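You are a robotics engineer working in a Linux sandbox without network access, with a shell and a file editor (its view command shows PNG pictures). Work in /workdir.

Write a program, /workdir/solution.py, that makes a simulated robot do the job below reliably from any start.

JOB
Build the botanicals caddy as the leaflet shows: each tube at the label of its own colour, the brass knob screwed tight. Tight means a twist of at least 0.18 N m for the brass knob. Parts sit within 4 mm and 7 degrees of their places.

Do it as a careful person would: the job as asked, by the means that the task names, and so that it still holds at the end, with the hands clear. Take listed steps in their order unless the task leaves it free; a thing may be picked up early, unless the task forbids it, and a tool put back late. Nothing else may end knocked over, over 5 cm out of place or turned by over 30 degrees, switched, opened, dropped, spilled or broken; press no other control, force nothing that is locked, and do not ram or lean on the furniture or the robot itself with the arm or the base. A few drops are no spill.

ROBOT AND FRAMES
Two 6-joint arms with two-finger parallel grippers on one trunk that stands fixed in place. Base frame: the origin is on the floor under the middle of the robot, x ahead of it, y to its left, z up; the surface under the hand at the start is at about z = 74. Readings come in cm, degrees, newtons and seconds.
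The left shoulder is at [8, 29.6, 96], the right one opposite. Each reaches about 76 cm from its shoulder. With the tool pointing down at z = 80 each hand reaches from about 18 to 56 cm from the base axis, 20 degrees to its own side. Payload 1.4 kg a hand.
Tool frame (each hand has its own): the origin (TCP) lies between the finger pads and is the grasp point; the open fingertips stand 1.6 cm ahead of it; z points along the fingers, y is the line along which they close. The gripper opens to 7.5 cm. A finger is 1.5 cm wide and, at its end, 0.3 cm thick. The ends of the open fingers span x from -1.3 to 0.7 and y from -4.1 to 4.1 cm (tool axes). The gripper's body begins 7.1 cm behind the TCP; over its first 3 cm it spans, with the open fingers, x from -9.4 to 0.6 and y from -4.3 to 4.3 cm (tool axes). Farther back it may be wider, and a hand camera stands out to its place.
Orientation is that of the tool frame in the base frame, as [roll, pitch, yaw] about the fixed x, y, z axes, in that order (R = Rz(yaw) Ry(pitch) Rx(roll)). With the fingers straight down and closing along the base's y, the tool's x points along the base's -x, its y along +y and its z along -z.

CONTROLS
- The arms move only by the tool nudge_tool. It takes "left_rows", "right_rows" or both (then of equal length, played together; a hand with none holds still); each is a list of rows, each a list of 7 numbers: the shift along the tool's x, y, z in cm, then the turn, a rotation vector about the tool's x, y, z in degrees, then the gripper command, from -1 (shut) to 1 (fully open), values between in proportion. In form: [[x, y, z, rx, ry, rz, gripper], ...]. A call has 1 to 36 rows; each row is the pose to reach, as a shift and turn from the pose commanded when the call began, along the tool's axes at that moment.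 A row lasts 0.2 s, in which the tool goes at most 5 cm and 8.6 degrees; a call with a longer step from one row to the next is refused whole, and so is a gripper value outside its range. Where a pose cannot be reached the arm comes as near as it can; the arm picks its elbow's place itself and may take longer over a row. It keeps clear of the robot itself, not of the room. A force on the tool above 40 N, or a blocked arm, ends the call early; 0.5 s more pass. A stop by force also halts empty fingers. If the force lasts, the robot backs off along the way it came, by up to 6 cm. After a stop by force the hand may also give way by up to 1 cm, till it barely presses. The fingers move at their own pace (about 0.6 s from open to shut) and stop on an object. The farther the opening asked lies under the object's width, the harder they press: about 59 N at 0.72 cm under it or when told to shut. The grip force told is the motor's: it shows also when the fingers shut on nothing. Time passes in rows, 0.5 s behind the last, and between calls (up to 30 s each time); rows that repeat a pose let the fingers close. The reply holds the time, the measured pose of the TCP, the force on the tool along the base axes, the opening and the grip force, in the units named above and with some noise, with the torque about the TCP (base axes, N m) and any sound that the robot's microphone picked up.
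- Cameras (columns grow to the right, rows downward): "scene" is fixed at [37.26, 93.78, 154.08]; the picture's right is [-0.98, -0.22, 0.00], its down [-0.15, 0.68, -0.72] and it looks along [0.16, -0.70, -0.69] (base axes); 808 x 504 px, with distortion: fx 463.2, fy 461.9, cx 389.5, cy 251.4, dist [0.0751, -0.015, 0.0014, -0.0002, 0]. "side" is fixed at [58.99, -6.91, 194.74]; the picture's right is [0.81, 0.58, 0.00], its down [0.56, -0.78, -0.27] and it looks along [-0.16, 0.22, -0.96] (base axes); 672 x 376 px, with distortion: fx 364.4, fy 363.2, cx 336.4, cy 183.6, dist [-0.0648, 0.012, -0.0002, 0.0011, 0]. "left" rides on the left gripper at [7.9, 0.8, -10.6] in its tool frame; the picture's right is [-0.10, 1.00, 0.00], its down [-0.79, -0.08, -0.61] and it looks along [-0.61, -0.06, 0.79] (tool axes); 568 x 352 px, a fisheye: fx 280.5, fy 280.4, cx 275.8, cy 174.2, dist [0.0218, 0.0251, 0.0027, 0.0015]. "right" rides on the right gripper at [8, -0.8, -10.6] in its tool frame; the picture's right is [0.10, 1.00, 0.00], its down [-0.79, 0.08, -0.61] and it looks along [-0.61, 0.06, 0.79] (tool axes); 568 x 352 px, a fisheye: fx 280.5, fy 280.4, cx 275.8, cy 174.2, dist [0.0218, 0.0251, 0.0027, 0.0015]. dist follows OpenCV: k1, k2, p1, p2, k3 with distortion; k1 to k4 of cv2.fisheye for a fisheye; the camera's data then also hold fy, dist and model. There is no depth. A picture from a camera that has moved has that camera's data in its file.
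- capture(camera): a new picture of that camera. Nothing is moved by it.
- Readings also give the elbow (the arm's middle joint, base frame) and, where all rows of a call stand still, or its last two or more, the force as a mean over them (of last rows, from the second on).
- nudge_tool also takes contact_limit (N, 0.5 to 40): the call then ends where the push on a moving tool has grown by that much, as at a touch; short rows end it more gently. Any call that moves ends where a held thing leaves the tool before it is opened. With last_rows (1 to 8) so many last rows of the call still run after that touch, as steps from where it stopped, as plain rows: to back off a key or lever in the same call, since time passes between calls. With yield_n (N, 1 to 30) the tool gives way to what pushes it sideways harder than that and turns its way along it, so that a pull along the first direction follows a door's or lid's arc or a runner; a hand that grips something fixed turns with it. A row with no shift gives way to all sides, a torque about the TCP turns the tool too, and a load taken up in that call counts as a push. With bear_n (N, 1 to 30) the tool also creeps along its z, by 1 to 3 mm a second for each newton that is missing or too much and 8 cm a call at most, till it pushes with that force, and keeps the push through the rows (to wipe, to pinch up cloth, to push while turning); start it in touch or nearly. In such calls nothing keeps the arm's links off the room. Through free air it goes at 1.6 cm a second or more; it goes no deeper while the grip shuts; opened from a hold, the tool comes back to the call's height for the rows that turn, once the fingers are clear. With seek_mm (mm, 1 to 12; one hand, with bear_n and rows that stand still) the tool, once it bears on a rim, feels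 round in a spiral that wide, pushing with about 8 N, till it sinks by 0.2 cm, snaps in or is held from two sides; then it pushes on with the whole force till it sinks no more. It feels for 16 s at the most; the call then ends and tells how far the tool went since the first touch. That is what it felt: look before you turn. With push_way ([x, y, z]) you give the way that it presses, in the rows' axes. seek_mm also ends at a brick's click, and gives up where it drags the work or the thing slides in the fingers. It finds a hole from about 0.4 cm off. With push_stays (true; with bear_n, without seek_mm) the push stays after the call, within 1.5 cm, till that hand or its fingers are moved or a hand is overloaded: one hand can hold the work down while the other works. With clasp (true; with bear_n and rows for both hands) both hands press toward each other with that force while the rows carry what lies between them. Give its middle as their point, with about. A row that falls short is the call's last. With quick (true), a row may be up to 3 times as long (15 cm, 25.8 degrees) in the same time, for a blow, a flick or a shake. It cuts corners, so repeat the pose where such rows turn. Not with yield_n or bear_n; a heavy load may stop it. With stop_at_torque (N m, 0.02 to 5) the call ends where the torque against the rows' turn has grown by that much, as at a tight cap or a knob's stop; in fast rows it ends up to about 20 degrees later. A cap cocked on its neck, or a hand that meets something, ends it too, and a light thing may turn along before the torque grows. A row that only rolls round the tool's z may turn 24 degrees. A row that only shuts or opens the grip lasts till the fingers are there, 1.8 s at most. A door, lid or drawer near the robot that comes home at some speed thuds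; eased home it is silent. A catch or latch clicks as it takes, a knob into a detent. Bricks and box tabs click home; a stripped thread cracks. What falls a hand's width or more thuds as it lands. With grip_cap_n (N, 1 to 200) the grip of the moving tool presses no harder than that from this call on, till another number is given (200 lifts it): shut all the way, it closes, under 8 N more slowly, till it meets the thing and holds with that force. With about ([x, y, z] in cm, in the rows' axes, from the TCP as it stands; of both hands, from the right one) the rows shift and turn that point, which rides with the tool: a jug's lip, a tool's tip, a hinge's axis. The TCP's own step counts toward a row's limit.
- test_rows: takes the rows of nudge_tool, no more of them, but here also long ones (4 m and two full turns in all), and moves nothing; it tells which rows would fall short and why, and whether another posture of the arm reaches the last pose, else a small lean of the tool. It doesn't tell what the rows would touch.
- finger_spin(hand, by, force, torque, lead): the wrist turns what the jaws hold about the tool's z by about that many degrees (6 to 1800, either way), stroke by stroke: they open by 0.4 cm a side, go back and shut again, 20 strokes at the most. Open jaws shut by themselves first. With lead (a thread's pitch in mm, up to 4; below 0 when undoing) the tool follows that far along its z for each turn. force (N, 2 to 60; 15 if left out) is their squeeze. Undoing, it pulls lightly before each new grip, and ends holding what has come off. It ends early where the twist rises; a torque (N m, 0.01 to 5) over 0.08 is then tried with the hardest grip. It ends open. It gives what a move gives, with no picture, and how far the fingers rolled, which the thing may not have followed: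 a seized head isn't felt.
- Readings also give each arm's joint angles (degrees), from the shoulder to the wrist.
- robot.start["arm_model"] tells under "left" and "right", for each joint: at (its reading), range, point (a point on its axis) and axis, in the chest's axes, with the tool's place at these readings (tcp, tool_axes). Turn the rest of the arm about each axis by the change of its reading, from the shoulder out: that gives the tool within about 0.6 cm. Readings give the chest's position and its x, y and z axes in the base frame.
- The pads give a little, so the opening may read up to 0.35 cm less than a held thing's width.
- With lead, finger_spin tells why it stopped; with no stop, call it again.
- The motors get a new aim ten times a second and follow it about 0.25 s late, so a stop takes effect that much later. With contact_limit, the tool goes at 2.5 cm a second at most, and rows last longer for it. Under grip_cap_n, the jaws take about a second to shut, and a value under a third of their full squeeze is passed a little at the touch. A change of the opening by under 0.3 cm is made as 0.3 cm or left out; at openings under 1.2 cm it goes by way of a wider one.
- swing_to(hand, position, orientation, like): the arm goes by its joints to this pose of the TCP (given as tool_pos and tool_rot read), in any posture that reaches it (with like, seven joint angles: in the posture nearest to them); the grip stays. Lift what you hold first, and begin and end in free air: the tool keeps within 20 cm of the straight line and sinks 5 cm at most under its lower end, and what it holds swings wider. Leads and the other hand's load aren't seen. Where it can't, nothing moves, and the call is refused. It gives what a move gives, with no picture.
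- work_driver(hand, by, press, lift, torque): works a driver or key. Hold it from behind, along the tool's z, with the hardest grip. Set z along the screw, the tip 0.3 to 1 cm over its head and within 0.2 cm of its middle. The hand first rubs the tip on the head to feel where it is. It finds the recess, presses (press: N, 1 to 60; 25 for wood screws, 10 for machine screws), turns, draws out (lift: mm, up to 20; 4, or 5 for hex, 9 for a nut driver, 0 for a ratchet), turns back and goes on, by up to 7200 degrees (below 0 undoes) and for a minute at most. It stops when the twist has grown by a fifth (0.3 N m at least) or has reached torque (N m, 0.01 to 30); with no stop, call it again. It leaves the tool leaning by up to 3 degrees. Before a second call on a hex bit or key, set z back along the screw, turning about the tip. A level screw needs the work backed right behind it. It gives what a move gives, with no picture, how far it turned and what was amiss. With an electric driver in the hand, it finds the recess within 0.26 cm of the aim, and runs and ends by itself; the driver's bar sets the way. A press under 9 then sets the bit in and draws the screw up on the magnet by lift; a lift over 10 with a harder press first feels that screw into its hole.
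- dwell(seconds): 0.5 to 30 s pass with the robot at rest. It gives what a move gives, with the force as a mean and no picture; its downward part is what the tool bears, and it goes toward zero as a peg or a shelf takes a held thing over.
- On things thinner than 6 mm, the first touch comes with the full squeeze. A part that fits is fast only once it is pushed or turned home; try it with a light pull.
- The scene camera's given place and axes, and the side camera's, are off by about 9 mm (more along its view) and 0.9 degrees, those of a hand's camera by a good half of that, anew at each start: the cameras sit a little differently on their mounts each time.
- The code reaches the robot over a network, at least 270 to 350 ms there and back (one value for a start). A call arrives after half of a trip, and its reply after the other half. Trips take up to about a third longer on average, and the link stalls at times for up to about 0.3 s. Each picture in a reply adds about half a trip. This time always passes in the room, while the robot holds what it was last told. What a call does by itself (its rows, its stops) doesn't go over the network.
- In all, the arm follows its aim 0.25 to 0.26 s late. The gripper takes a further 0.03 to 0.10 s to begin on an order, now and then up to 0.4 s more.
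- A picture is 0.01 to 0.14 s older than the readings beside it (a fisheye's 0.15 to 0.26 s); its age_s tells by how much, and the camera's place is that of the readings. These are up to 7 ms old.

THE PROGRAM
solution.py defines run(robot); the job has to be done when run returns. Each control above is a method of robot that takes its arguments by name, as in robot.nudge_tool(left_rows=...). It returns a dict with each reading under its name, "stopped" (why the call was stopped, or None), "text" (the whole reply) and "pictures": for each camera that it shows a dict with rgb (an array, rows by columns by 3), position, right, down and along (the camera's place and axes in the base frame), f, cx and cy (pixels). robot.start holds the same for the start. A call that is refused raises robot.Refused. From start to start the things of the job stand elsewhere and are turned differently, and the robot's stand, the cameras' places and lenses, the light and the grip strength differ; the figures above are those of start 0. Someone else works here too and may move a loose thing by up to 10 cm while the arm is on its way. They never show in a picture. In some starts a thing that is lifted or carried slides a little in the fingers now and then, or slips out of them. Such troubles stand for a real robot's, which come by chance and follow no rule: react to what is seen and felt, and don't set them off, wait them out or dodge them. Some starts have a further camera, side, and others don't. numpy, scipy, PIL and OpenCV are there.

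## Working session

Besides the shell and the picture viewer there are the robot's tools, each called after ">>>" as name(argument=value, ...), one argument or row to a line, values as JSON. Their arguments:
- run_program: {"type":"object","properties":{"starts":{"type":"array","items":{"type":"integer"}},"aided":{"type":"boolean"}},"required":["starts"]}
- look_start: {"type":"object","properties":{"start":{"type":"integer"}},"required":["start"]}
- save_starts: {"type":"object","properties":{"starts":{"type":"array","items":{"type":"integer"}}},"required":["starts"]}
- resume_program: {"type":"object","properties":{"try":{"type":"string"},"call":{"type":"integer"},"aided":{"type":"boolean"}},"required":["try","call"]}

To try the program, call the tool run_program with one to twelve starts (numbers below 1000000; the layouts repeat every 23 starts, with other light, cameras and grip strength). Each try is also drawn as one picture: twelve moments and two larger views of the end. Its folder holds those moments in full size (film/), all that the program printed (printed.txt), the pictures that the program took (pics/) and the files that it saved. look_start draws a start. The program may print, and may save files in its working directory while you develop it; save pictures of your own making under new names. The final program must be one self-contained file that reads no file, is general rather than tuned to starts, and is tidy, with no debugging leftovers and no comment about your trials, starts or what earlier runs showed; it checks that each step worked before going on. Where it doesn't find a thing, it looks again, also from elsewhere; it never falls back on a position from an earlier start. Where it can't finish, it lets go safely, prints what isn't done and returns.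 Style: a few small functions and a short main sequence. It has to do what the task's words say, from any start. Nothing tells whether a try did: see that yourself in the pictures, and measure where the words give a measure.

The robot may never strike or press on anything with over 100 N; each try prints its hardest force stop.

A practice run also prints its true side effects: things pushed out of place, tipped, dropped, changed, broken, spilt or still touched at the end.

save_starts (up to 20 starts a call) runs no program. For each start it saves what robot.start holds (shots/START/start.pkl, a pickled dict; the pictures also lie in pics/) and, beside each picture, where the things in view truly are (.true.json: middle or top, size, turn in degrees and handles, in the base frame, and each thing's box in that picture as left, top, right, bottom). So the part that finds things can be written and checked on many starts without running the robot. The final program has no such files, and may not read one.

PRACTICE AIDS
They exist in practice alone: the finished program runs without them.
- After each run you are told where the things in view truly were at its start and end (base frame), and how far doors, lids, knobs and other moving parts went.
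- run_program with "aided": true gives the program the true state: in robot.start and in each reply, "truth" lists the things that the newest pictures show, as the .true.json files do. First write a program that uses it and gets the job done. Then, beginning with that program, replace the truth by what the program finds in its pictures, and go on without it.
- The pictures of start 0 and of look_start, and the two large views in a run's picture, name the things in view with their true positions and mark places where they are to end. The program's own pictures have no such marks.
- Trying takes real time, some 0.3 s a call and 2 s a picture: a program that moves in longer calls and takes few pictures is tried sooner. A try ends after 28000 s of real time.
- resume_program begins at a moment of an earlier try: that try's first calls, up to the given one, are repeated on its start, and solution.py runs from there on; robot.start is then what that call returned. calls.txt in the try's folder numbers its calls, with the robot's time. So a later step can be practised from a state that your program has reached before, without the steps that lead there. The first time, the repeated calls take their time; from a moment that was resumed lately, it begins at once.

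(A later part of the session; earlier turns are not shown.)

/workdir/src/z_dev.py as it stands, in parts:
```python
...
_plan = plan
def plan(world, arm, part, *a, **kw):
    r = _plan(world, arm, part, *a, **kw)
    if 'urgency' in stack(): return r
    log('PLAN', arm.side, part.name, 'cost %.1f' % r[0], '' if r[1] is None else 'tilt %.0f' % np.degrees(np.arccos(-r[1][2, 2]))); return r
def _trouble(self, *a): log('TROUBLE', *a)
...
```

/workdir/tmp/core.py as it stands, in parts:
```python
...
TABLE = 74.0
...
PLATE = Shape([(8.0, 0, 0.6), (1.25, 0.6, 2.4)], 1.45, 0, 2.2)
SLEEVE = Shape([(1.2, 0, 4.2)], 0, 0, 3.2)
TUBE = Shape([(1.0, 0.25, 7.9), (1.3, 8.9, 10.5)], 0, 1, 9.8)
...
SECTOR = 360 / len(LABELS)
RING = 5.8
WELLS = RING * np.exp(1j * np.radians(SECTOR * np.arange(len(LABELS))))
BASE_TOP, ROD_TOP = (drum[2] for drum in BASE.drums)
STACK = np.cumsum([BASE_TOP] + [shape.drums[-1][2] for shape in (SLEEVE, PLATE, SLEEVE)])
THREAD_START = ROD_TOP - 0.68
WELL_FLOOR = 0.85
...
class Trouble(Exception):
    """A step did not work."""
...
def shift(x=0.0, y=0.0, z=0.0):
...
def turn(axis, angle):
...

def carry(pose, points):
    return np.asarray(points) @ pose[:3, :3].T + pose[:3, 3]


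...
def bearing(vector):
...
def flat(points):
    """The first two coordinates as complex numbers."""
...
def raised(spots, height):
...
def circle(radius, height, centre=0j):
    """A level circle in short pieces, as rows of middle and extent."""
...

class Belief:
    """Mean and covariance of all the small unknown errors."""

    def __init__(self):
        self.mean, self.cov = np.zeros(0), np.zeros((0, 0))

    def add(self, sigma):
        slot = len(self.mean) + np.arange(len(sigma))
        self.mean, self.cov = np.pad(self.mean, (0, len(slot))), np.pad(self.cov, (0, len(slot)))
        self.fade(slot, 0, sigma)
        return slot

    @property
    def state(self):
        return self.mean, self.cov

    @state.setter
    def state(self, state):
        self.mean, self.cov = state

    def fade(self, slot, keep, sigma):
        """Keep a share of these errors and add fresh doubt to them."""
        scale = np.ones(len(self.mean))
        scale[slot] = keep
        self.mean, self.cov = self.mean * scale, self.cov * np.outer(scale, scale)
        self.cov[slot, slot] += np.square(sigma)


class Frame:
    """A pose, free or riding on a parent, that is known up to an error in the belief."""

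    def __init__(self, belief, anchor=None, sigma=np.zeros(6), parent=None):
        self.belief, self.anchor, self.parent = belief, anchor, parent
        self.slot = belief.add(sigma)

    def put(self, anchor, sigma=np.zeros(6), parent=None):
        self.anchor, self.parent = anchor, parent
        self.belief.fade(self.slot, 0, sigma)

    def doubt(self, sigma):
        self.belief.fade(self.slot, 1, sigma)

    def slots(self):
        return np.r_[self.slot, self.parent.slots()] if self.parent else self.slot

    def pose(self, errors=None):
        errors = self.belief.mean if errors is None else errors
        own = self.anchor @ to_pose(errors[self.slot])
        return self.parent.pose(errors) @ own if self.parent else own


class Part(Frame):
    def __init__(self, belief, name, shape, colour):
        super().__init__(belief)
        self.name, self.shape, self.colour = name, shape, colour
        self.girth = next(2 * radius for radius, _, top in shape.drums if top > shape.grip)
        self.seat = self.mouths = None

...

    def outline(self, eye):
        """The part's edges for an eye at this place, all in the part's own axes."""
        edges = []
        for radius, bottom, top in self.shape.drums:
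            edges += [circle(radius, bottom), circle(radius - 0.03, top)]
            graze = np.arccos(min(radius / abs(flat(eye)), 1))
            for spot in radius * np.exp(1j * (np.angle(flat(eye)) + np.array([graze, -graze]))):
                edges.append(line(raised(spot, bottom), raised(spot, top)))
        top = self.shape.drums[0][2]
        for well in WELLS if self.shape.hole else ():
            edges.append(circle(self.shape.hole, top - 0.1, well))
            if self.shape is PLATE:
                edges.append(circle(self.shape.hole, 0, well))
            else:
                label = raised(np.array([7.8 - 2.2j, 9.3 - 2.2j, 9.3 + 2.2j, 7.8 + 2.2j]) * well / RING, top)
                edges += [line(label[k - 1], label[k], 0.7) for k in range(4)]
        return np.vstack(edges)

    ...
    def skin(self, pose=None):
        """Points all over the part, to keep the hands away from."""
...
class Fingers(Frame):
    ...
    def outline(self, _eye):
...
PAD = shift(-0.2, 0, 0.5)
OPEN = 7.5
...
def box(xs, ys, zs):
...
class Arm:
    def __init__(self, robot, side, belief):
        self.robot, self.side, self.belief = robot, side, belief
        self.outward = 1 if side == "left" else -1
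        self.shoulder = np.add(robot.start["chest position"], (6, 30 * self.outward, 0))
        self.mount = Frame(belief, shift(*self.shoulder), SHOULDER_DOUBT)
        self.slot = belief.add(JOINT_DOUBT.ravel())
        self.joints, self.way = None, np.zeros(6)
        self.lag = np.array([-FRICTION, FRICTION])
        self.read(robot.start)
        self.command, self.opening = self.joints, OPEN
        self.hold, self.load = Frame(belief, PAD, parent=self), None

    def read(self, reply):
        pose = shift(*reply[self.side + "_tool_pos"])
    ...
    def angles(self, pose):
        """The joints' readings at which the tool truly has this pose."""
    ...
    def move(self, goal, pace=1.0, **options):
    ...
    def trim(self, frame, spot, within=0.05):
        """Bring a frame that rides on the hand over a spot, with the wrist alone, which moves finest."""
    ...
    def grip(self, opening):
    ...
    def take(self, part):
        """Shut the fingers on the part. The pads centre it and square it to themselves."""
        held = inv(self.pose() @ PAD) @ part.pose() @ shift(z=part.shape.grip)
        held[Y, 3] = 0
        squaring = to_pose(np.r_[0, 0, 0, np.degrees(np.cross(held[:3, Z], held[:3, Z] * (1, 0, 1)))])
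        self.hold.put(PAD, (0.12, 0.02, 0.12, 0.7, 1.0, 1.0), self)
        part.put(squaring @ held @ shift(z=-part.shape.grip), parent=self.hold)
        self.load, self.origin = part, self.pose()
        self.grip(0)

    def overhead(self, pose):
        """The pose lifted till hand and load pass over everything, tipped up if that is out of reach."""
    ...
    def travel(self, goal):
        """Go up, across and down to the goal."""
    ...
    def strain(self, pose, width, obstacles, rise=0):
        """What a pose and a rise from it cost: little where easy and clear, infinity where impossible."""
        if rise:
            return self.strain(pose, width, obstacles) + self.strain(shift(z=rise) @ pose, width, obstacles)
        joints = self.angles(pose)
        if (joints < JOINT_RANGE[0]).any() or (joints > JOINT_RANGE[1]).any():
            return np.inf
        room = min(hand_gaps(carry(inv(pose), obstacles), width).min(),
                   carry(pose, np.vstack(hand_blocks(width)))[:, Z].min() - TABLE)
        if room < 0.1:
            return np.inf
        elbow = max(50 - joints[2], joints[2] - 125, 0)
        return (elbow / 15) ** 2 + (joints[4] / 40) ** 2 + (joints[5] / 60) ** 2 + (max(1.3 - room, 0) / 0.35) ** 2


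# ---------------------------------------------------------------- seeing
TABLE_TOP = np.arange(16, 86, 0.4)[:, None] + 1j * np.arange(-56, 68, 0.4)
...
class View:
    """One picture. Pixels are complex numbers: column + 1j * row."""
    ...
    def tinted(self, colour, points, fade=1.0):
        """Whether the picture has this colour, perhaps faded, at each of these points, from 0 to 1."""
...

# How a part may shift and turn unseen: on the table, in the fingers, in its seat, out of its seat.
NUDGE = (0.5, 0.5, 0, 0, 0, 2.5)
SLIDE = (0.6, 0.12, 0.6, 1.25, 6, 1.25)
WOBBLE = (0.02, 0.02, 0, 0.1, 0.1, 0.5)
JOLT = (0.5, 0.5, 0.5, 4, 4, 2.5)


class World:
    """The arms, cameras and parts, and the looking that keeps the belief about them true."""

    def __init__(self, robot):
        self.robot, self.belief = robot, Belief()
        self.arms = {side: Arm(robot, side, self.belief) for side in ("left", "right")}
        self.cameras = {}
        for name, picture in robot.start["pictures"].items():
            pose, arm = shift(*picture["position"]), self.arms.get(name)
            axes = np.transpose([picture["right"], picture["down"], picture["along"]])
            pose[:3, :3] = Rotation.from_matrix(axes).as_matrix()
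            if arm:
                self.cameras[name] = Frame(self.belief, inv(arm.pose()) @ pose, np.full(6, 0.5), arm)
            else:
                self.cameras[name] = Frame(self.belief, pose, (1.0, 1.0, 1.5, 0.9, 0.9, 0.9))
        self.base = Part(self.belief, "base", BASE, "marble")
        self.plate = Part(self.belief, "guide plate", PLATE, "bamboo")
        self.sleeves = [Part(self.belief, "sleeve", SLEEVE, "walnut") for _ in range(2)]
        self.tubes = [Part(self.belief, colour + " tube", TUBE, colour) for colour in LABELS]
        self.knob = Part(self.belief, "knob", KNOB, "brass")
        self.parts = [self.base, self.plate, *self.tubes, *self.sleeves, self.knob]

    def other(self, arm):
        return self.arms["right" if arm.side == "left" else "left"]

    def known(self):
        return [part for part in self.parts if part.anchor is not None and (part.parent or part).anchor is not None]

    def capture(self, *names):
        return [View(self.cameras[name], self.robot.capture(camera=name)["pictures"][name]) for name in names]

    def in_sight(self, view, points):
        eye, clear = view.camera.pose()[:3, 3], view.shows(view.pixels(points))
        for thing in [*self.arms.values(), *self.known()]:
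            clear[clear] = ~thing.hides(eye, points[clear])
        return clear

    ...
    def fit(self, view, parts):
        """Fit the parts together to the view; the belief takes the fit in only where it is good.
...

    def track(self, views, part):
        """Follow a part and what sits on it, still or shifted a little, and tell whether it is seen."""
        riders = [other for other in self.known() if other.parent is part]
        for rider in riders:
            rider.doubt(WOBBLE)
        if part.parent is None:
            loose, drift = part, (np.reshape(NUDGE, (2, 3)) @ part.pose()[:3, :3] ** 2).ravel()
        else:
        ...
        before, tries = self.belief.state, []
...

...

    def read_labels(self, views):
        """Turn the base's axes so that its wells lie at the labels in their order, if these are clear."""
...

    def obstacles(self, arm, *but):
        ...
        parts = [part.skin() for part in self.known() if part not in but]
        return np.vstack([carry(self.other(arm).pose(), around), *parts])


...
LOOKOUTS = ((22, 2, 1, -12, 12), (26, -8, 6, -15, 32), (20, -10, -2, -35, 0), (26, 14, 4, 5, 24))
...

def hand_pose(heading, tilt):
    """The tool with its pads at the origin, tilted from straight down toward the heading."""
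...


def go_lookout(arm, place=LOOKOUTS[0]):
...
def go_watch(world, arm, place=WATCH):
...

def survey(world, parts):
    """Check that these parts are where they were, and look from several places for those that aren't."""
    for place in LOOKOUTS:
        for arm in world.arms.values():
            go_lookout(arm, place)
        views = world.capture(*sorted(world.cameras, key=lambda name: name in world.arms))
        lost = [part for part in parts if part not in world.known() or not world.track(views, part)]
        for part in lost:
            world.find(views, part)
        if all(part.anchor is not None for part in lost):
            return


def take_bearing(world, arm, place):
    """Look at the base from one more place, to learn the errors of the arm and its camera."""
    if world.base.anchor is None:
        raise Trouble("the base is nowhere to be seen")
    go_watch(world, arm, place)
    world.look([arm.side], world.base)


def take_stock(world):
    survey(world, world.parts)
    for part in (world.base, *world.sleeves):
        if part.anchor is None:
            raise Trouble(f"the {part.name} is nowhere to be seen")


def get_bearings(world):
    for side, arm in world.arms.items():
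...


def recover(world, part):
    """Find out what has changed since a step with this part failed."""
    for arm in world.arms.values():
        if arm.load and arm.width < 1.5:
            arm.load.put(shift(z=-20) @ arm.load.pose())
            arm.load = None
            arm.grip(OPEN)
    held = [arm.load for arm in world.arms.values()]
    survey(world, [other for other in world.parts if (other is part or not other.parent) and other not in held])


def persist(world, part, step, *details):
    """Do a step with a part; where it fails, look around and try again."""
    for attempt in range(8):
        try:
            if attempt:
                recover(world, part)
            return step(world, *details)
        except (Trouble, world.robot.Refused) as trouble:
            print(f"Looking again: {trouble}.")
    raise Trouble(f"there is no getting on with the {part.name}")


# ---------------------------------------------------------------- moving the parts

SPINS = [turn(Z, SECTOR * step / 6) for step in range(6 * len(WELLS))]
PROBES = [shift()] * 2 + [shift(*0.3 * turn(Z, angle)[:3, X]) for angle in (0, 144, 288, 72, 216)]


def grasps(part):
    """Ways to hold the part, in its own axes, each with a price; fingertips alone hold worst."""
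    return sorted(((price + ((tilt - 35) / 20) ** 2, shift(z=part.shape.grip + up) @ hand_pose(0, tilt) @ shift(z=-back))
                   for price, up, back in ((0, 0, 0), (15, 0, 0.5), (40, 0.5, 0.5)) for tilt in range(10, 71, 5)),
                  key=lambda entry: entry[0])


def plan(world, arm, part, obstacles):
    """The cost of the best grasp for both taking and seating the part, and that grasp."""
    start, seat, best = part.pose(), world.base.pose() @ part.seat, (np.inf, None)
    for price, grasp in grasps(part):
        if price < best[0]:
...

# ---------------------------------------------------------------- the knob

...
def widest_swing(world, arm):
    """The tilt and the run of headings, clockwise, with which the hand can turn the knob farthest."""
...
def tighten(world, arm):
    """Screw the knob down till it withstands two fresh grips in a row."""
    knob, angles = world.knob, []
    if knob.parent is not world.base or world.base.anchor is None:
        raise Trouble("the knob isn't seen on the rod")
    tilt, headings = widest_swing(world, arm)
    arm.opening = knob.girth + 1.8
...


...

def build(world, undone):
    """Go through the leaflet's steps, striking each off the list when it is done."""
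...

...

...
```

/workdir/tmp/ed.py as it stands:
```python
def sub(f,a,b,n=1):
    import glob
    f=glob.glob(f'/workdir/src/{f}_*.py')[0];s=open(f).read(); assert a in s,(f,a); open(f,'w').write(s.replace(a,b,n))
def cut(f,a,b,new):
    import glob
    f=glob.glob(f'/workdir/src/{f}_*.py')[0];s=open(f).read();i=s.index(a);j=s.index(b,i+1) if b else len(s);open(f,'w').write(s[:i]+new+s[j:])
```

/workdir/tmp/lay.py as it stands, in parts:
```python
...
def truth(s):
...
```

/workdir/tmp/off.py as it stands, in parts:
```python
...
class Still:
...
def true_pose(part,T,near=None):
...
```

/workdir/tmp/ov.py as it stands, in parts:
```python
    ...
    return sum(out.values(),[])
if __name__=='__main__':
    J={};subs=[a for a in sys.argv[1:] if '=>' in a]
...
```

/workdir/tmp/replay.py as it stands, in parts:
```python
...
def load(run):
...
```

```bash
cd /workdir && cp -r src bak/src012 && cd tmp && python3 - <<'E'
from ed import *
# ---- model
sub('b','''        self.cov[slot, slot] += np.square(sigma)
''','''        self.cov[slot, slot] += np.square(sigma)

    def mix(self, slot, matrix):
        """Replace these errors by sums of each other."""
        change = np.eye(len(self.mean))
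        change[np.ix_(slot, slot)] = matrix
        self.mean, self.cov = change @ self.mean, change @ self.cov @ change.T
''')
sub('b','''known up to an error in the belief."""
''','''known up to an error in the belief."""
    freedom = np.ones(6)
''')
sub('b','''        self.anchor, self.parent = anchor, parent
        self.belief.fade(self.slot, 0, sigma)''','''        self.anchor, self.parent = anchor, parent
        self.belief.fade(self.slot, 0, self.freedom * sigma)''')
sub('b','self.belief.fade(self.slot, 1, sigma)','self.belief.fade(self.slot, 1, self.freedom * sigma)')
cut('b','        self.seat = self.mouths = None','    def outline(self, eye)','''        self.middle = np.array([0, 0, shape.drums[-1][2] / 2])
        self.freedom = np.r_[np.ones(5), bool(shape.hole)]
        self.spins = SPINS[::6] if shape.hole else SPINS
        self.seat = self.mouths = self.last = None

    def assign(self, seat, *mouths):
        """Give the part its place on the base, and the parts and heights where it meets a rod or hole."""
        self.seat, self.mouths = seat, [(guide, height - seat[Z, 3]) for guide, height in mouths]

    def lose(self):
        if self.anchor is not None:
            self.last = self.pose()
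        self.put(None)

    def renumber(self, wells):
        """Turn the part's axes on by so many wells, with all that is known about it."""
        change = turn(Z, SECTOR * wells)
        self.belief.mix(self.slot, np.kron(np.eye(2), change[:3, :3].T))
        self.anchor = self.anchor @ change

    def level(self, sigma):
        """A doubt along and about the base frame's axes, in the part's own."""
        return (np.reshape(sigma, (2, 3)) @ self.pose()[:3, :3] ** 2).ravel()

''')
sub('a','''def carry(pose, points):''','''def carry(pose, points):''')
sub('b','''class Belief:''','''SPINS = [turn(Z, SECTOR * step / 6) for step in range(6 * len(WELLS))]


class Belief:''')
# ---- arm
sub('c','''        self.hold, self.load = Frame(belief, PAD, parent=self), None
''','''        self.hold, self.load = Frame(belief, PAD, parent=self), None
        self.balks = []  # postures in which the present step has failed
''')
sub('c','''        elbow = max(50 - joints[2], joints[2] - 125, 0)
        return (elbow / 15) ** 2 + (joints[4] / 40) ** 2 + (joints[5] / 60) ** 2 + (max(1.3 - room, 0) / 0.35) ** 2
''','''        elbow = max(50 - joints[2], joints[2] - 125, 0)
        return (norm([elbow / 15, joints[4] / 40, joints[5] / 60, max(1.3 - room, 0) / 0.3]) ** 2
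                + sum(4 * np.exp(-(norm(joints - balk) / 30) ** 2) for balk in self.balks))
''')
# ---- world
cut('e','# How a part may','class World','''# How a part may shift and turn unseen: on the table, in the fingers, in its seat, out of its seat.
NUDGE = np.array([0.5, 0.5, 0, 0, 0, 2.5])
SLIDE = np.array([0.6, 0.12, 0.6, 1.25, 6, 1.25])
WOBBLE = np.array([0.03, 0.03, 0, 0.2, 0.2, 1.5])
JOLT = np.array([0.5, 0.5, 0.5, 4, 4, 2.5])
SWIVEL = 8  # how far the plate may turn on the rod, leaning the tubes with it
HOLDER_FLOOR, HOLDER_TOP = 0.6, 2.6


''')
sub('e','''*self.sleeves, self.knob]
''','''*self.sleeves, self.knob]
        self.fixtures = [circle(10.5, height, flat(arm.shoulder))[::3, :3]
                         for arm in self.arms.values() for height in TABLE + np.arange(2, 23, 2)]
''')
cut('e','    def capture(self','    def in_sight','''    def riders(self, part):
        return [other for other in self.known() if other.parent is part]

    def capture(self, *names):
        replies = {name: self.robot.capture(camera=name) for name in names}
        for arm in self.arms.values():
            arm.read(replies.get(arm.side, replies[names[0]]))
        return [View(self.cameras[name], reply["pictures"][name]) for name, reply in replies.items()]

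    def capture_all(self):
        return self.capture(*sorted(self.cameras, key=lambda name: name in self.arms))

''')
cut('e','    def track(self','    def read_labels','''    def loosen(self, part, share):
        """Allow for so much of the ways in which a part and what sits on it may have moved."""
        if part.parent is None:
            part.doubt(share * part.level(NUDGE))
        elif part.parent is self.base:
            part.doubt(share * JOLT)
        else:
            part.parent.doubt(share * SLIDE)
        swivel = np.zeros(len(self.belief.mean))
        for rider in self.riders(part):
            rider.doubt(WOBBLE)
            swivel[rider.slot[3:]] = np.r_[-rider.anchor[:2, 3] / RING, rider is self.plate] @ rider.anchor[:3, :3]
        self.belief.cov = self.belief.cov + np.outer(swivel, swivel) * (share * SWIVEL) ** 2

    def track(self, views, part):
        """Follow a part and what sits on it, still or shifted a little, and tell whether it is seen."""
        before, tries = self.belief.state, []
        for share, handicap, order in ((0.04, 0, 1), (1, 2, 1), (1, 2, -1))[:len(views) + 1]:
            self.belief.state = before
            self.loosen(part, share)
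            if evidence := sum(self.fit(view, [part, *self.riders(part)])[1] for view in views[::order]):
                tries.append((evidence - handicap, self.belief.state))
        _, self.belief.state = max(tries, key=lambda entry: entry[0], default=(0, before))
        return bool(tries)

    def look(self, cameras, *parts):
        """Take pictures and follow these parts in them."""
        views = self.capture(*cameras)
        for part in parts:
            if not self.track(views, part):
                raise Trouble(f"the {part.name} is not where it should be")
        return views

    def ground(self, part):
        """The height of what the part may rest on, all over the table."""
        heights = np.full(TABLE_TOP.shape, TABLE)
        for disc in (self.base, self.plate):
            if part.last is not None and not part.shape.hole and disc in self.known():
                (radius, _, top), centre = disc.shape.drums[0], disc.pose()[:3, 3]
                heights[abs(TABLE_TOP - flat(centre)) < radius] = centre[Z] + top
        return heights

    def patches(self, views, part, height):
        """Votes and places of the lone patches of the part's colour, so high over the ground."""
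        radius, level, votes = part.shape.drums[part.shape.painted][0], raised(TABLE_TOP, self.ground(part) + height), 0
        steps = np.arange(-int(2.5 * radius + 8), int(2.5 * radius + 9)) * 0.4
        beyond = abs(steps[:, None] + 1j * steps) - radius
        inside, around = (np.float32(zone) / zone.sum() for zone in (beyond < 0, abs(beyond - 2.2) < 1))
        for view in views:
            patch = view.tinted(part.colour, level)
            lone = (cv2.filter2D(patch, -1, inside) - 1.8 * cv2.filter2D(patch, -1, around)).clip(0, 1)
            votes += lone * (1 if part.shape is TUBE else cv2.filter2D(view.tinted("grey", level), -1, around) ** 2)
        if part.last is not None:
            votes *= np.exp(-abs(TABLE_TOP - flat(part.last[:, 3])) / 60)
        for _ in range(6):
            peak = np.unravel_index(votes.argmax(), votes.shape)
            if votes[peak] > 0.08:
                yield votes[peak], level[peak]
            votes[abs(TABLE_TOP - TABLE_TOP[peak]) < radius + 1] = 0

    def guesses(self, views, part):
        """Votes, pose, doubt and parent for each way that the part may rest; once lost, it may have fallen."""
        marker, lift = (self.plate, STACK[1]) if self.plate.parent is part else (part, 0)
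        radius, bottom, top = marker.shape.drums[marker.shape.painted]
        mark, fallen = lift + (bottom + top) / 2, part.last is not None and part is not self.base
        sigma = np.array((2, 2, 0.05, 0.05, 0.05, 18) if part.shape.hole else (0.6, 0.6, 0.05, 0.3, 0.3, 12))
        sigma += fallen * JOLT * (0, 0, 1, 1, 1, 0)
        postures = [(mark + HOLDER_FLOOR * (part.shape is TUBE), 0, [0 if part.last is None else bearing(part.last[:, X])])]
        if fallen and not part.shape.hole:
            postures.append((radius, 90, range(90, 270 if part.shape is SLEEVE else 450, 30)))
        if fallen and part is self.knob:
            postures.append((2 * part.middle[Z] - mark, 180, [0]))
        for height, pitch, headings in postures:
            for votes, spot in self.patches(views, marker, height):
                for heading in headings:
                    yield votes, shift(*spot) @ turn(Z, heading) @ turn(Y, pitch) @ shift(z=-mark), sigma, None
        if fallen and part.seat is not None and self.base in self.known():
            yield 0.5, part.seat, sigma * (0.1, 0.1, 0.5, 0.5, 0.5, 1), self.base

    def crowded(self, part):
        """Whether the part would stand on the table where another one does."""
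        middle = carry(part.pose(), part.middle)
        return part.skin()[:, Z].min() < TABLE + 1.2 and any(
            abs(flat(carry(other.pose(), other.middle) - middle)) < other.shape.drums[0][0] + 0.7
            for other in self.known() if other is not part and other.parent is None)

    def find(self, views, part):
        """Look for the part all over the table; it counts as found where two views show it."""
        part.lose()
        before, best = self.belief.state, (1.0, None, None, self.belief.state)
        pivot = np.eye(6)
        pivot[(X, Y), (4, 3)] = np.radians((-part.shape.grip, part.shape.grip))
        for votes, guess, sigma, parent in list(self.guesses(views, part)):
            self.belief.state = before
            part.put(guess, parent=parent)
            part.doubt(part.level(sigma))
            self.belief.mix(part.slot, pivot)
            matches = [match for view in views if (match := self.fit(view, [part])[0])]
            if len(matches) > 1 and sum(matches) + votes > best[0] and (parent or not self.crowded(part)):
                best = sum(matches) + votes, guess, parent, self.belief.state
        _, part.anchor, part.parent, self.belief.state = best
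        if part is self.base and part.anchor is not None and not self.read_labels(views):
            part.anchor = None

''')
sub('e','around), *parts])','around), *parts, *self.fixtures])')
sub('b','''        if self.anchor is not None:
            self.last''','''        if self.located():
            self.last''')
sub('b','''    def lose(self):''','''    def located(self):
        return self.anchor is not None and (self.parent or self).anchor is not None

    def lose(self):''')
sub('e','if part.anchor is not None and (part.parent or part).anchor is not None]','if part.located()]')
sub('e','disc in self.known()','disc.located()')
sub('e','self.base in self.known()','self.base.located()')
# ---- job
cut('f','def survey','def take_bearing','''def survey(world, parts):
    """Check that these parts are where they were, and look from several places for those that aren't."""
    for place in LOOKOUTS:
        for arm in world.arms.values():
            go_lookout(arm, place)
        views = world.capture_all()
        for part in parts:
            if not (part.located() and world.track(views, part)):
                world.find(views, part)
        if all(part.located() for part in parts):
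            return


def inspect(world, part):
    """Tell from near by how the part lies."""
    spot = carry(part.pose(), part.middle)
    arm = min(world.arms.values(), key=lambda arm: norm(spot - arm.shoulder))
    obstacles, ahead = world.obstacles(arm), shift(*spot) @ turn(Z, bearing(spot - arm.shoulder))
    poses = [(height + tilt / 10, ahead @ turn(Z, heading) @ shift(-3, 0, height) @ hand_pose(0, tilt))
             for heading, tilt, height in box(range(-60, 61, 30), (10, 30, 50), (6, 10, 14, 18))]
    cost, pose = cheapest((price + arm.strain(pose, OPEN, obstacles, 3), pose) for price, pose in poses)
    if cost < np.inf:
        arm.opening = OPEN
        arm.travel(pose)
        arm.balks.append(arm.joints)
        world.find(world.capture_all(), part)


''')
sub('f','''    if world.base.anchor is None:
        raise Trouble("the base is nowhere to be seen")
    go_watch''','''    require(world.base)
    go_watch''')
sub('f','def survey','''def require(*parts):
    for part in parts:
        if not part.located():
            raise Trouble(f"the {part.name} is nowhere to be seen")


def survey''')
cut('f','    for part in (world.base, *world.sleeves)','def get_bearings','''    require(world.base, *world.sleeves)
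    world.fixtures += [circle(radius, TABLE + HOLDER_TOP, flat(tube.pose()[:, 3]))[::3, :3]
                       for tube in world.tubes if tube.located() for radius in (1.5, 2.8)]


''')
cut('f','def recover','# ---------------------------------------------------------------- the knob','''def recover(world, part):
    """Find out what has changed since a step with this part failed."""
    for arm in world.arms.values():
        arm.balks.append(arm.joints)
        if arm.load and arm.width < 1.5:
            arm.load.lose()
            arm.load = None
            arm.grip(OPEN)
    held = [arm.load for arm in world.arms.values()]
    survey(world, [other for other in world.parts if (other is part or not other.parent) and other not in held])
    if part.located() and not part.parent and not part.shape.hole:
        inspect(world, part)


def persist(world, part, step, *details):
    """Do a step with a part; where it fails, look around and try again."""
    for arm in world.arms.values():
        arm.balks.clear()
    for attempt in range(10):
        try:
            if attempt:
                recover(world, part)
            return step(world, *details)
        except (Trouble, world.robot.Refused) as trouble:
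            print(f"Looking again: {trouble}.")
    raise Trouble(f"there is no getting on with the {part.name}")


# ---------------------------------------------------------------- choosing grasps

Goal = namedtuple("Goal", "pose rise price")


def grasps(part):
    """Ways to hold the part, in its own axes, each with a price; fingertips alone hold worst."""
    return sorted(((price + min(abs(tilt - 35) / 20, 3) ** 2, phase @ shift(-back, 0, part.shape.grip + up) @ hand_pose(0, tilt))
                   for price, back, up in ((0, 0, 0), (15, 0.5, 0.2), (40, 0.45, 0.75))
                   for tilt in (*range(0, 71, 5), 90, 115, 140, -140, -115, -90, -60)
                   for phase in SPINS[:len(SPINS) // len(part.spins)]), key=lambda entry: entry[0])


def seats(world, _arm, part):
    """The poses in which the part fits its place."""
    seat = world.base.pose() @ part.seat
    return [Goal(seat @ spin, part.mouths[0][1] + 1, 0) for spin in part.spins]


def rests(world, arm, part):
    """Poses on the freest spot of the table from which the part is easy to take."""
    spots = flat(arm.shoulder) + np.outer((36, 42), np.exp(1j * arm.outward * np.radians(range(-50, 21, 5)))).ravel()
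    spot = spots[abs(spots[:, None] - flat(world.obstacles(arm, part))).min(1).argmax()]
    upright = shift(spot.real, spot.imag, TABLE)
    across = upright @ turn(Z, bearing(upright[:3, 3] - arm.shoulder)) @ shift(z=part.girth / 2)
    lying = [across @ turn(Z, side) @ turn(Y, 90) @ turn(Z, roll) @ shift(*-part.middle)
             for side in (100, -100) for roll in (0, 180) if not part.shape.hole]
    return [Goal(upright @ spin, 3, 0) for spin in SPINS] + [Goal(pose, 3, 20) for pose in lying]


def best_goal(arm, part, grasp, goals, obstacles):
    return cheapest((price + arm.strain(pose @ grasp, part.girth + 1, obstacles, rise), pose) for pose, rise, price in goals)


def plan(arm, part, goals, obstacles):
    """The cost of the best grasp for both taking the part and bringing it to a goal, and that grasp."""
    start, best = part.pose(), (np.inf, None)
    for price, grasp in grasps(part):
        if price < best[0]:
            cost, spin = cheapest((price + arm.strain(start @ spin @ grasp, part.girth + 2.2, obstacles, 3), spin)
                                  for spin in part.spins)
            if cost < best[0]:
                best = cheapest([best, (cost + best_goal(arm, part, grasp, goals, obstacles)[0], spin @ grasp)])
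    return best


def destination(world, arm, goals):
    """The easiest pose of this kind for the held part, or None."""
    part = arm.load
    cost, pose = best_goal(arm, part, arm.grasp(), goals(world, arm, part), world.obstacles(arm, part))
    return pose if cost < np.inf else None


def urgency(world, arm, tube, tubes):
    """How much harder this tube would be to put in last than now; the far wells go first."""
    if not tube.located():
        return -np.inf
    goals, others = seats(world, arm, tube), [other.skin(world.base.pose() @ other.seat) for other in tubes if other is not tube]
    last = plan(arm, tube, goals, np.vstack([world.obstacles(arm, *tubes), *others]))[0]
    now = plan(arm, tube, goals, world.obstacles(arm, tube))[0]
    return min(last, 200) - now + norm(goals[0].pose[:3, 3] - arm.shoulder)


# ---------------------------------------------------------------- moving the parts

PROBES = [shift(*reach * turn(Z, 137 * step)[:3, X]) for step, reach in enumerate((0, 0, 0.2, 0.2, 0.2, 0.3, 0.3, 0.3))]


def pick_up(world, arm, part, grasp):
    """Close in on the part, looking on the way, take it and draw it out."""
    arm.opening = part.girth + 2.2
    arm.travel(shift(z=4) @ part.pose() @ grasp @ shift(z=-2.5))
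    world.look([arm.side], part)
    arm.move(shift(z=1.5) @ part.pose() @ grasp)
    world.look([arm.side], part)
    if not arm.move(part.pose() @ grasp, 0.4):
        raise Trouble(f"the hand doesn't get to the {part.name}")
    arm.trim(arm.hold, (part.pose() @ grasp @ PAD)[:3, 3], 0.15)
    way_out = (part.pose() if part.pose()[Z, Z] > 0.8 else np.eye(4))[:3, Z] * (6 if part.parent else 3)
    arm.take(part)
    arm.move(shift(*way_out) @ arm.pose(), 0.5)


def fetch(world, first, part):
    """Pick the part up with an arm that can seat it, or else move it at least; tell which arm."""
    for goals in (seats, rests):
        for arm in (first, world.other(first)):
            go_watch(world, world.other(arm))
            cost, grasp = plan(arm, part, goals(world, arm, part), world.obstacles(arm, part))
            if cost < np.inf:
                pick_up(world, arm, part, grasp)
                return arm
    raise Trouble(f"the {part.name} is out of reach")


def lower(arm, goal, height, pace, **options):
    """Move the held part to this height above the goal."""
    arm.move(shift(z=height) @ goal @ arm.grasp(), pace, **options)


def let_go(arm, anchor, parent=None):
    part, arm.load = arm.load, None
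    arm.grip(part.girth + 1)
    arm.hold.put(PAD, parent=arm)
    part.put(anchor, (0.1, 0.1, 0.2, 1.5, 1.5, 2), parent)
    arm.move(shift(z=3) @ arm.pose(), 0.7)


def park(world, arm):
    """Put the held part on the table, to be taken with a better grasp."""
    goal = destination(world, arm, rests)
    if goal is None:
        goal = arm.origin
    arm.travel(shift(z=3) @ goal @ arm.grasp())
    lower(arm, goal, -0.1, 0.3, free=False)
    let_go(arm, goal)


def aim(guide, seat):
    """Where a seat lies as this part of the caddy has it."""
    return guide.pose() @ (inv(guide.anchor) if guide.parent else np.eye(4)) @ seat


def enter(world, arm, seat, probe):
    """Lower the held part through its mouths and tell whether it went in; if not, lift it clear again."""
    part = arm.load
    guide, top = part.mouths[0]
    lower(arm, aim(guide, seat), top + 1.0, 0.6)
    world.look(world.arms, world.base, part)
    for guide, mouth in part.mouths:
        goal = probe @ aim(guide, seat)
        lower(arm, goal, mouth + 0.4, 0.3)
        arm.trim(part, goal[:3, 3], 0.05 if mouth == top else 0.1)
        lower(arm, goal, mouth - 1.4, 0.2, free=False)
        for view in world.look(world.arms, world.base):
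            world.fit(view, [part])
        if (part.pose() - goal)[Z, 3] > mouth - 0.3:
            lower(arm, goal, top + 1.8, 0.5, free=False)
            return False
    return True


def set_down(world, arm):
    """Carry the held part to the caddy, put it in its seat and let go."""
    part = arm.load
    if (goal := destination(world, arm, seats)) is not None:
        go_watch(world, world.other(arm))
        arm.travel(arm.overhead(goal @ arm.grasp()))
        world.look(world.arms, world.base, part)
    if (goal := destination(world, arm, seats)) is None:
        park(world, arm)
        raise Trouble(f"the {part.name} needs another grasp")
    seat = inv(world.base.pose()) @ goal
    if not any(enter(world, arm, seat, probe) for probe in PROBES):
        raise Trouble(f"the {part.name} doesn't go in")
    lower(arm, world.base.pose() @ seat, 0, 0.6, free=False)
    let_go(arm, seat, world.base)
    world.look(world.arms, world.base, part)


def in_place(world, part):
    """Whether the part is seen upright and all the way down in its seat."""
    if part.parent is not world.base or not part.located():
        return False
    off = inv(world.base.pose() @ part.anchor) @ part.pose()
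    x, y, z = carry(off, part.middle) - part.middle
    return np.hypot(x, y) < 0.4 and z < 0.45 and off[Z, Z] > np.cos(np.radians(6))


def install(world, arm, part):
    require(world.base, part)
    if not in_place(world, part):
        holders = [hand for hand in world.arms.values() if hand.load]
        set_down(world, holders[0] if holders else fetch(world, arm, part))
    if not in_place(world, part):
        raise Trouble(f"the {part.name} doesn't sit right")


''')
sub('c','''        self.load, self.origin = part, self.pose()
        self.grip(0)
''','''        self.load, self.origin = part, part.pose()
        self.grip(0)

    def grasp(self):
        """The tool's pose in the axes of the part that it holds."""
        return inv(self.load.pose()) @ self.pose()
''')
sub('f','''def hand_pose(heading''','''def cheapest(entries):
    return min(entries, key=lambda entry: entry[0])


def hand_pose(heading''')
sub('f','''    if knob.parent is not world.base or world.base.anchor is None:
        raise Trouble("the knob isn't seen on the rod")
''','''    install(world, arm, knob)
    go_lookout(world.other(arm))
''')
sub('f','"""Screw the knob down till','"""Put the knob on and screw it down till')
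cut('f','def build',None,'''def stack_rod(world, arm):
    far, near = sorted(world.sleeves, key=lambda part: -norm(part.pose()[:3, 3] - arm.shoulder))
    for part, height in zip((far, world.plate, near), STACK):
        part.assign(shift(z=height), (world.base, ROD_TOP))
        persist(world, part, install, arm, part)


def fill_wells(world, arm):
    """Put each tube in at its label, and again if a later one has upset it."""
    for tube, well in zip(world.tubes, WELLS):
        tube.assign(shift(well.real, well.imag, WELL_FLOOR),
                    (world.plate, STACK[1] + PLATE.drums[0][2]), (world.base, BASE_TOP))
    go_watch(world, world.other(arm))
    for _ in range(len(WELLS) + 4):
        if tubes := [tube for tube in world.tubes if not in_place(world, tube)]:
            tube = max(tubes, key=lambda tube: urgency(world, arm, tube, tubes))
            persist(world, tube, install, arm, tube)


def fasten(world, arm):
    world.knob.assign(shift(z=THREAD_START), (world.base, ROD_TOP))
    persist(world, world.knob, tighten, arm)


def withdraw(world, arm):
    """Put down what the hand still holds, and take the hand away."""
    try:
        if arm.load and arm.width > 1.5:
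            park(world, arm)
        arm.load = None
        go_lookout(arm)
    except (Trouble, world.robot.Refused) as trouble:
        print(f"While withdrawing: {trouble}.")


def run(robot):
    world, undone = World(robot), ["tightening"]
    left, right = world.arms.values()
    try:
        get_bearings(world)
        stack_rod(world, left)
        fill_wells(world, right)
        fasten(world, left)
        undone.clear()
    except (Trouble, robot.Refused) as trouble:
        print(f"Stopping: {trouble}.")
    withdraw(world, left)
    withdraw(world, right)
    undone = [part.name for part in world.parts[1:] if not in_place(world, part)] + undone
    print(f"Not done: {', '.join(undone)}." if undone else "The caddy is built and its knob is tight.")
''')
sub('z','''def plan(world, arm, part, *a, **kw):
    r = _plan(world, arm, part, *a, **kw)''','''def plan(arm, part, *a, **kw):
    r = _plan(arm, part, *a, **kw)''')
sub('z',"'tilt %.0f' % np.degrees(np.arccos(-r[1][2, 2]))","'tilt %.0f' % np.degrees(np.arctan2(-r[1][2, 0], -r[1][2, 2]))")
E
cat > t4.py <<'E'
from off import *
from multiprocessing import Pool
def tele(self,goal): self.joints=self.angles(goal)
Arm.travel=tele
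def setup(n):
    r=Still(n);w=World(r);T=truth(n)+truth((n+23) if n+23<40 else n)
    for p in w.parts: p.put(true_pose(p,T))
    w.sleeves[1].name='upper sleeve';w.sleeves[1].put(true_pose(w.sleeves[1],T))
    core.survey=lambda *a:None;take_stock(w);return w
def one(n):
    w=setup(n);t0=time.time()
    L,R=w.arms.values();s=['%2d'%n]
    def inst(w,arm,p):
        go_watch(w,w.other(arm))
        c,g=plan(arm,p,seats(w,arm,p),w.obstacles(arm,p))
        s.append(' %s:NONE'%p.name[:2] if g is None else ' %s:%.0f/%.0f'%(p.name[:2],c,np.degrees(np.arctan2(-g[2,0],-g[2,2]))))
        p.put(p.seat,parent=w.base)
    def tight(w,a):
        inst(w,a,w.knob);go_lookout(R);t,h=widest_swing(w,a);s.append(' sw %d/%d'%(t,np.ptp(h)))
    core.install=inst;core.tighten=tight;core.persist=lambda w,p,f,*a:f(w,*a)
    try: stack_rod(w,L);fill_wells(w,R);fasten(w,L)
    except Trouble as e: s.append(' '+str(e))
    return ''.join(s)+' %.0fs'%(time.time()-t0)
if __name__=='__main__':
  with Pool(2) as P:
    for s in P.imap(one,[int(a) for a in sys.argv[1:]] or range(23)): print(s,flush=True)
E
OMP_NUM_THREADS=1 python3 t4.py
```

```text
 0 up:1/50 gu:5/40 sl:0/35 pi:8/55 gr:3/55 or:4/55 bl:0/40 pu:0/40 ye:0/35 re:0/35 kn:0/35 sw 20/110 8s
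 1 up:1/50 gu:5/25 sl:1/20 gr:1/40 pi:5/35 pu:0/40 or:0/35 ye:0/35 bl:0/30 re:0/35 kn:0/35 sw 20/110 7s
 2 up:1/50 gu:5/40 sl:0/35 gr:1/40 pi:2/40 pu:1/35 or:0/35 ye:0/30 bl:0/30 re:0/35 kn:1/50 sw 45/110 8s
 3 up:1/50 gu:5/40 sl:0/45 bl:10/60 re:9/50 ye:2/45 or:1/45 pu:0/40 pi:0/35 gr:0/35 kn:0/45 sw 60/110 11s
 4 up:1/50 gu:5/25 sl:1/30 gr:0/40 pi:1/35 pu:1/35 or:0/35 ye:0/35 bl:0/35 re:0/35 kn:0/35 sw 30/110 6s
 5 up:4/45 gu:4/25 sl:0/25 gr:2/40 pi:6/35 pu:1/40 or:0/35 ye:0/35 bl:0/30 re:0/35 kn:0/40 sw 20/110 8s
 6 up:2/50 gu:5/40 sl:0/30 pi:3/40 gr:4/40 or:0/40 pu:1/40 ye:0/35 bl:0/35 re:0/35 kn:0/35 sw 20/110 10s
 7 up:1/50 gu:5/25 sl:0/35 gr:6/45 pi:6/50 pu:1/45 or:0/40 ye:0/35 bl:0/35 re:0/35 kn:0/35 sw 30/110 8s
 8 up:1/50 gu:5/40 sl:0/30 or:1/40 bl:1/40 pi:1/40 re:0/35 gr:0/35 ye:0/35 pu:0/35 kn:0/35 sw 20/110 7s
 9 up:1/50 gu:5/40 sl:0/35 re:9/55 bl:6/50 ye:6/50 or:0/45 pu:0/45 pi:0/35 gr:0/35 kn:0/35 sw 40/110 10s
10 up:1/55 gu:8/50 sl:9/55 or:11/60 pi:17/65 bl:6/55 gr:3/45 re:0/45 pu:0/40 ye:0/35 kn:4/55 sw 65/80 16s
11 up:56/60 gu:5/15 sl:0/35 or:7/50 pi:1/35 bl:1/35 gr:0/35 re:2/60 pu:4/70 ye:0/35 kn:0/35 sw 20/110 8s
12 up:1/50 gu:5/15 sl:3/15 gr:1/40 pi:1/35 pu:0/35 or:0/35 ye:0/35 bl:0/35 re:0/35 kn:0/35 sw 20/110 7s
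13 up:1/50 gu:5/25 sl:0/35 gr:5/45 pi:3/50 pu:1/45 or:0/40 ye:0/35 bl:0/35 re:0/35 kn:0/35 sw 30/110 7s
14 up:1/55 gu:6/50 sl:5/50 or:8/45 pi:10/55 bl:2/45 gr:1/40 re:0/35 pu:0/35 ye:0/35 kn:9/55 sw 60/90 10s
15 up:1/50 gu:4/25 sl:4/20 gr:1/40 pi:1/35 pu:0/35 or:0/35 ye:0/35 bl:0/35 re:0/35 kn:0/35 sw 20/110 7s
16 up:4/55 gu:5/25 sl:0/35 pu:4/45 ye:0/35 gr:0/35 re:0/45 bl:0/35 pi:0/35 or:0/45 kn:4/55 sw 25/110 7s
17 up:2/55 gu:10/50 sl:6/55 or:9/55 pi:11/60 bl:2/50 gr:1/45 re:0/40 pu:0/40 ye:0/35 kn:5/55 sw 65/80 12s
18 up:1/50 gu:5/50 sl:5/40 bl:7/45 re:7/50 ye:1/40 or:0/40 pu:0/35 pi:0/35 gr:0/35 kn:0/45 sw 55/110 9s
19 up:1/50 gu:5/25 sl:0/35 gr:6/45 pi:8/50 pu:1/45 or:0/40 ye:1/35 bl:0/30 re:0/35 kn:0/35 sw 30/110 9s
20 up:1/50 gu:5/50 sl:1/25 gr:7/45 pi:7/50 pu:3/45 or:0/40 ye:1/35 bl:0/30 re:0/35 kn:0/35 sw 25/110 10s
21 sl:7/45 gu:5/15 up:1/20 ye:1/40 pu:1/35 re:0/35 gr:0/35 bl:0/35 pi:0/30 or:0/40 kn:0/45 sw 20/110 7s
22 up:1/50 gu:5/50 sl:8/40 gr:1/40 pu:1/40 pi:2/35 ye:0/30 or:0/35 re:0/35 bl:0/30 kn:3/40 sw 55/110 9s
```

```bash
cd /workdir; ls; ls src tmp bak; wc -l src/*.py; cat build.sh
```

```text
bak
build.sh
lg.sh
pics
runs
shots
solution.py
src
start0
tmp
bak:
src010
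src012

src:
a_geometry.py
b_model.py
c_arm.py
d_vision.py
e_world.py
f_job.py
z_dev.py

tmp:
a.png
b.png
cal1.pkl
cal1.py
cal2.py
core.py
ed.py
ev.py
fin.py
fing.py
g1.py
geo.py
kin.py
lag.py
last.pkl
lay.py
m1.py
m2.py
m3.py
m4.py
meas.pkl
mkops.py
mont.py
mot.py
off.py
ov.py
probe_lib.py
replay.py
snap_010_start49.pkl
snap_010_start56.pkl
snap_010_start57.pkl
snap_010_start60.pkl
snap_010_start62.pkl
snap_010_start68.pkl
st.py
t1.pkl
t1.py
t2.py
t3.py
t4.py
t5.py
t6.py
t7.py
t8.py
t9.py
vis0.py
  115 src/a_geometry.py
  149 src/b_model.py
  228 src/c_arm.py
  100 src/d_vision.py
  236 src/e_world.py
  414 src/f_job.py
  111 src/z_dev.py
 1353 total
#!/bin/bash
cd /workdir
if [ "$1" = final ]; then cat src/[a-y]_*.py > solution.py; else cat src/[a-z]_*.py > solution.py; fi
python3 -c "import ast;ast.parse(open('solution.py').read())" && wc -l solution.py
```

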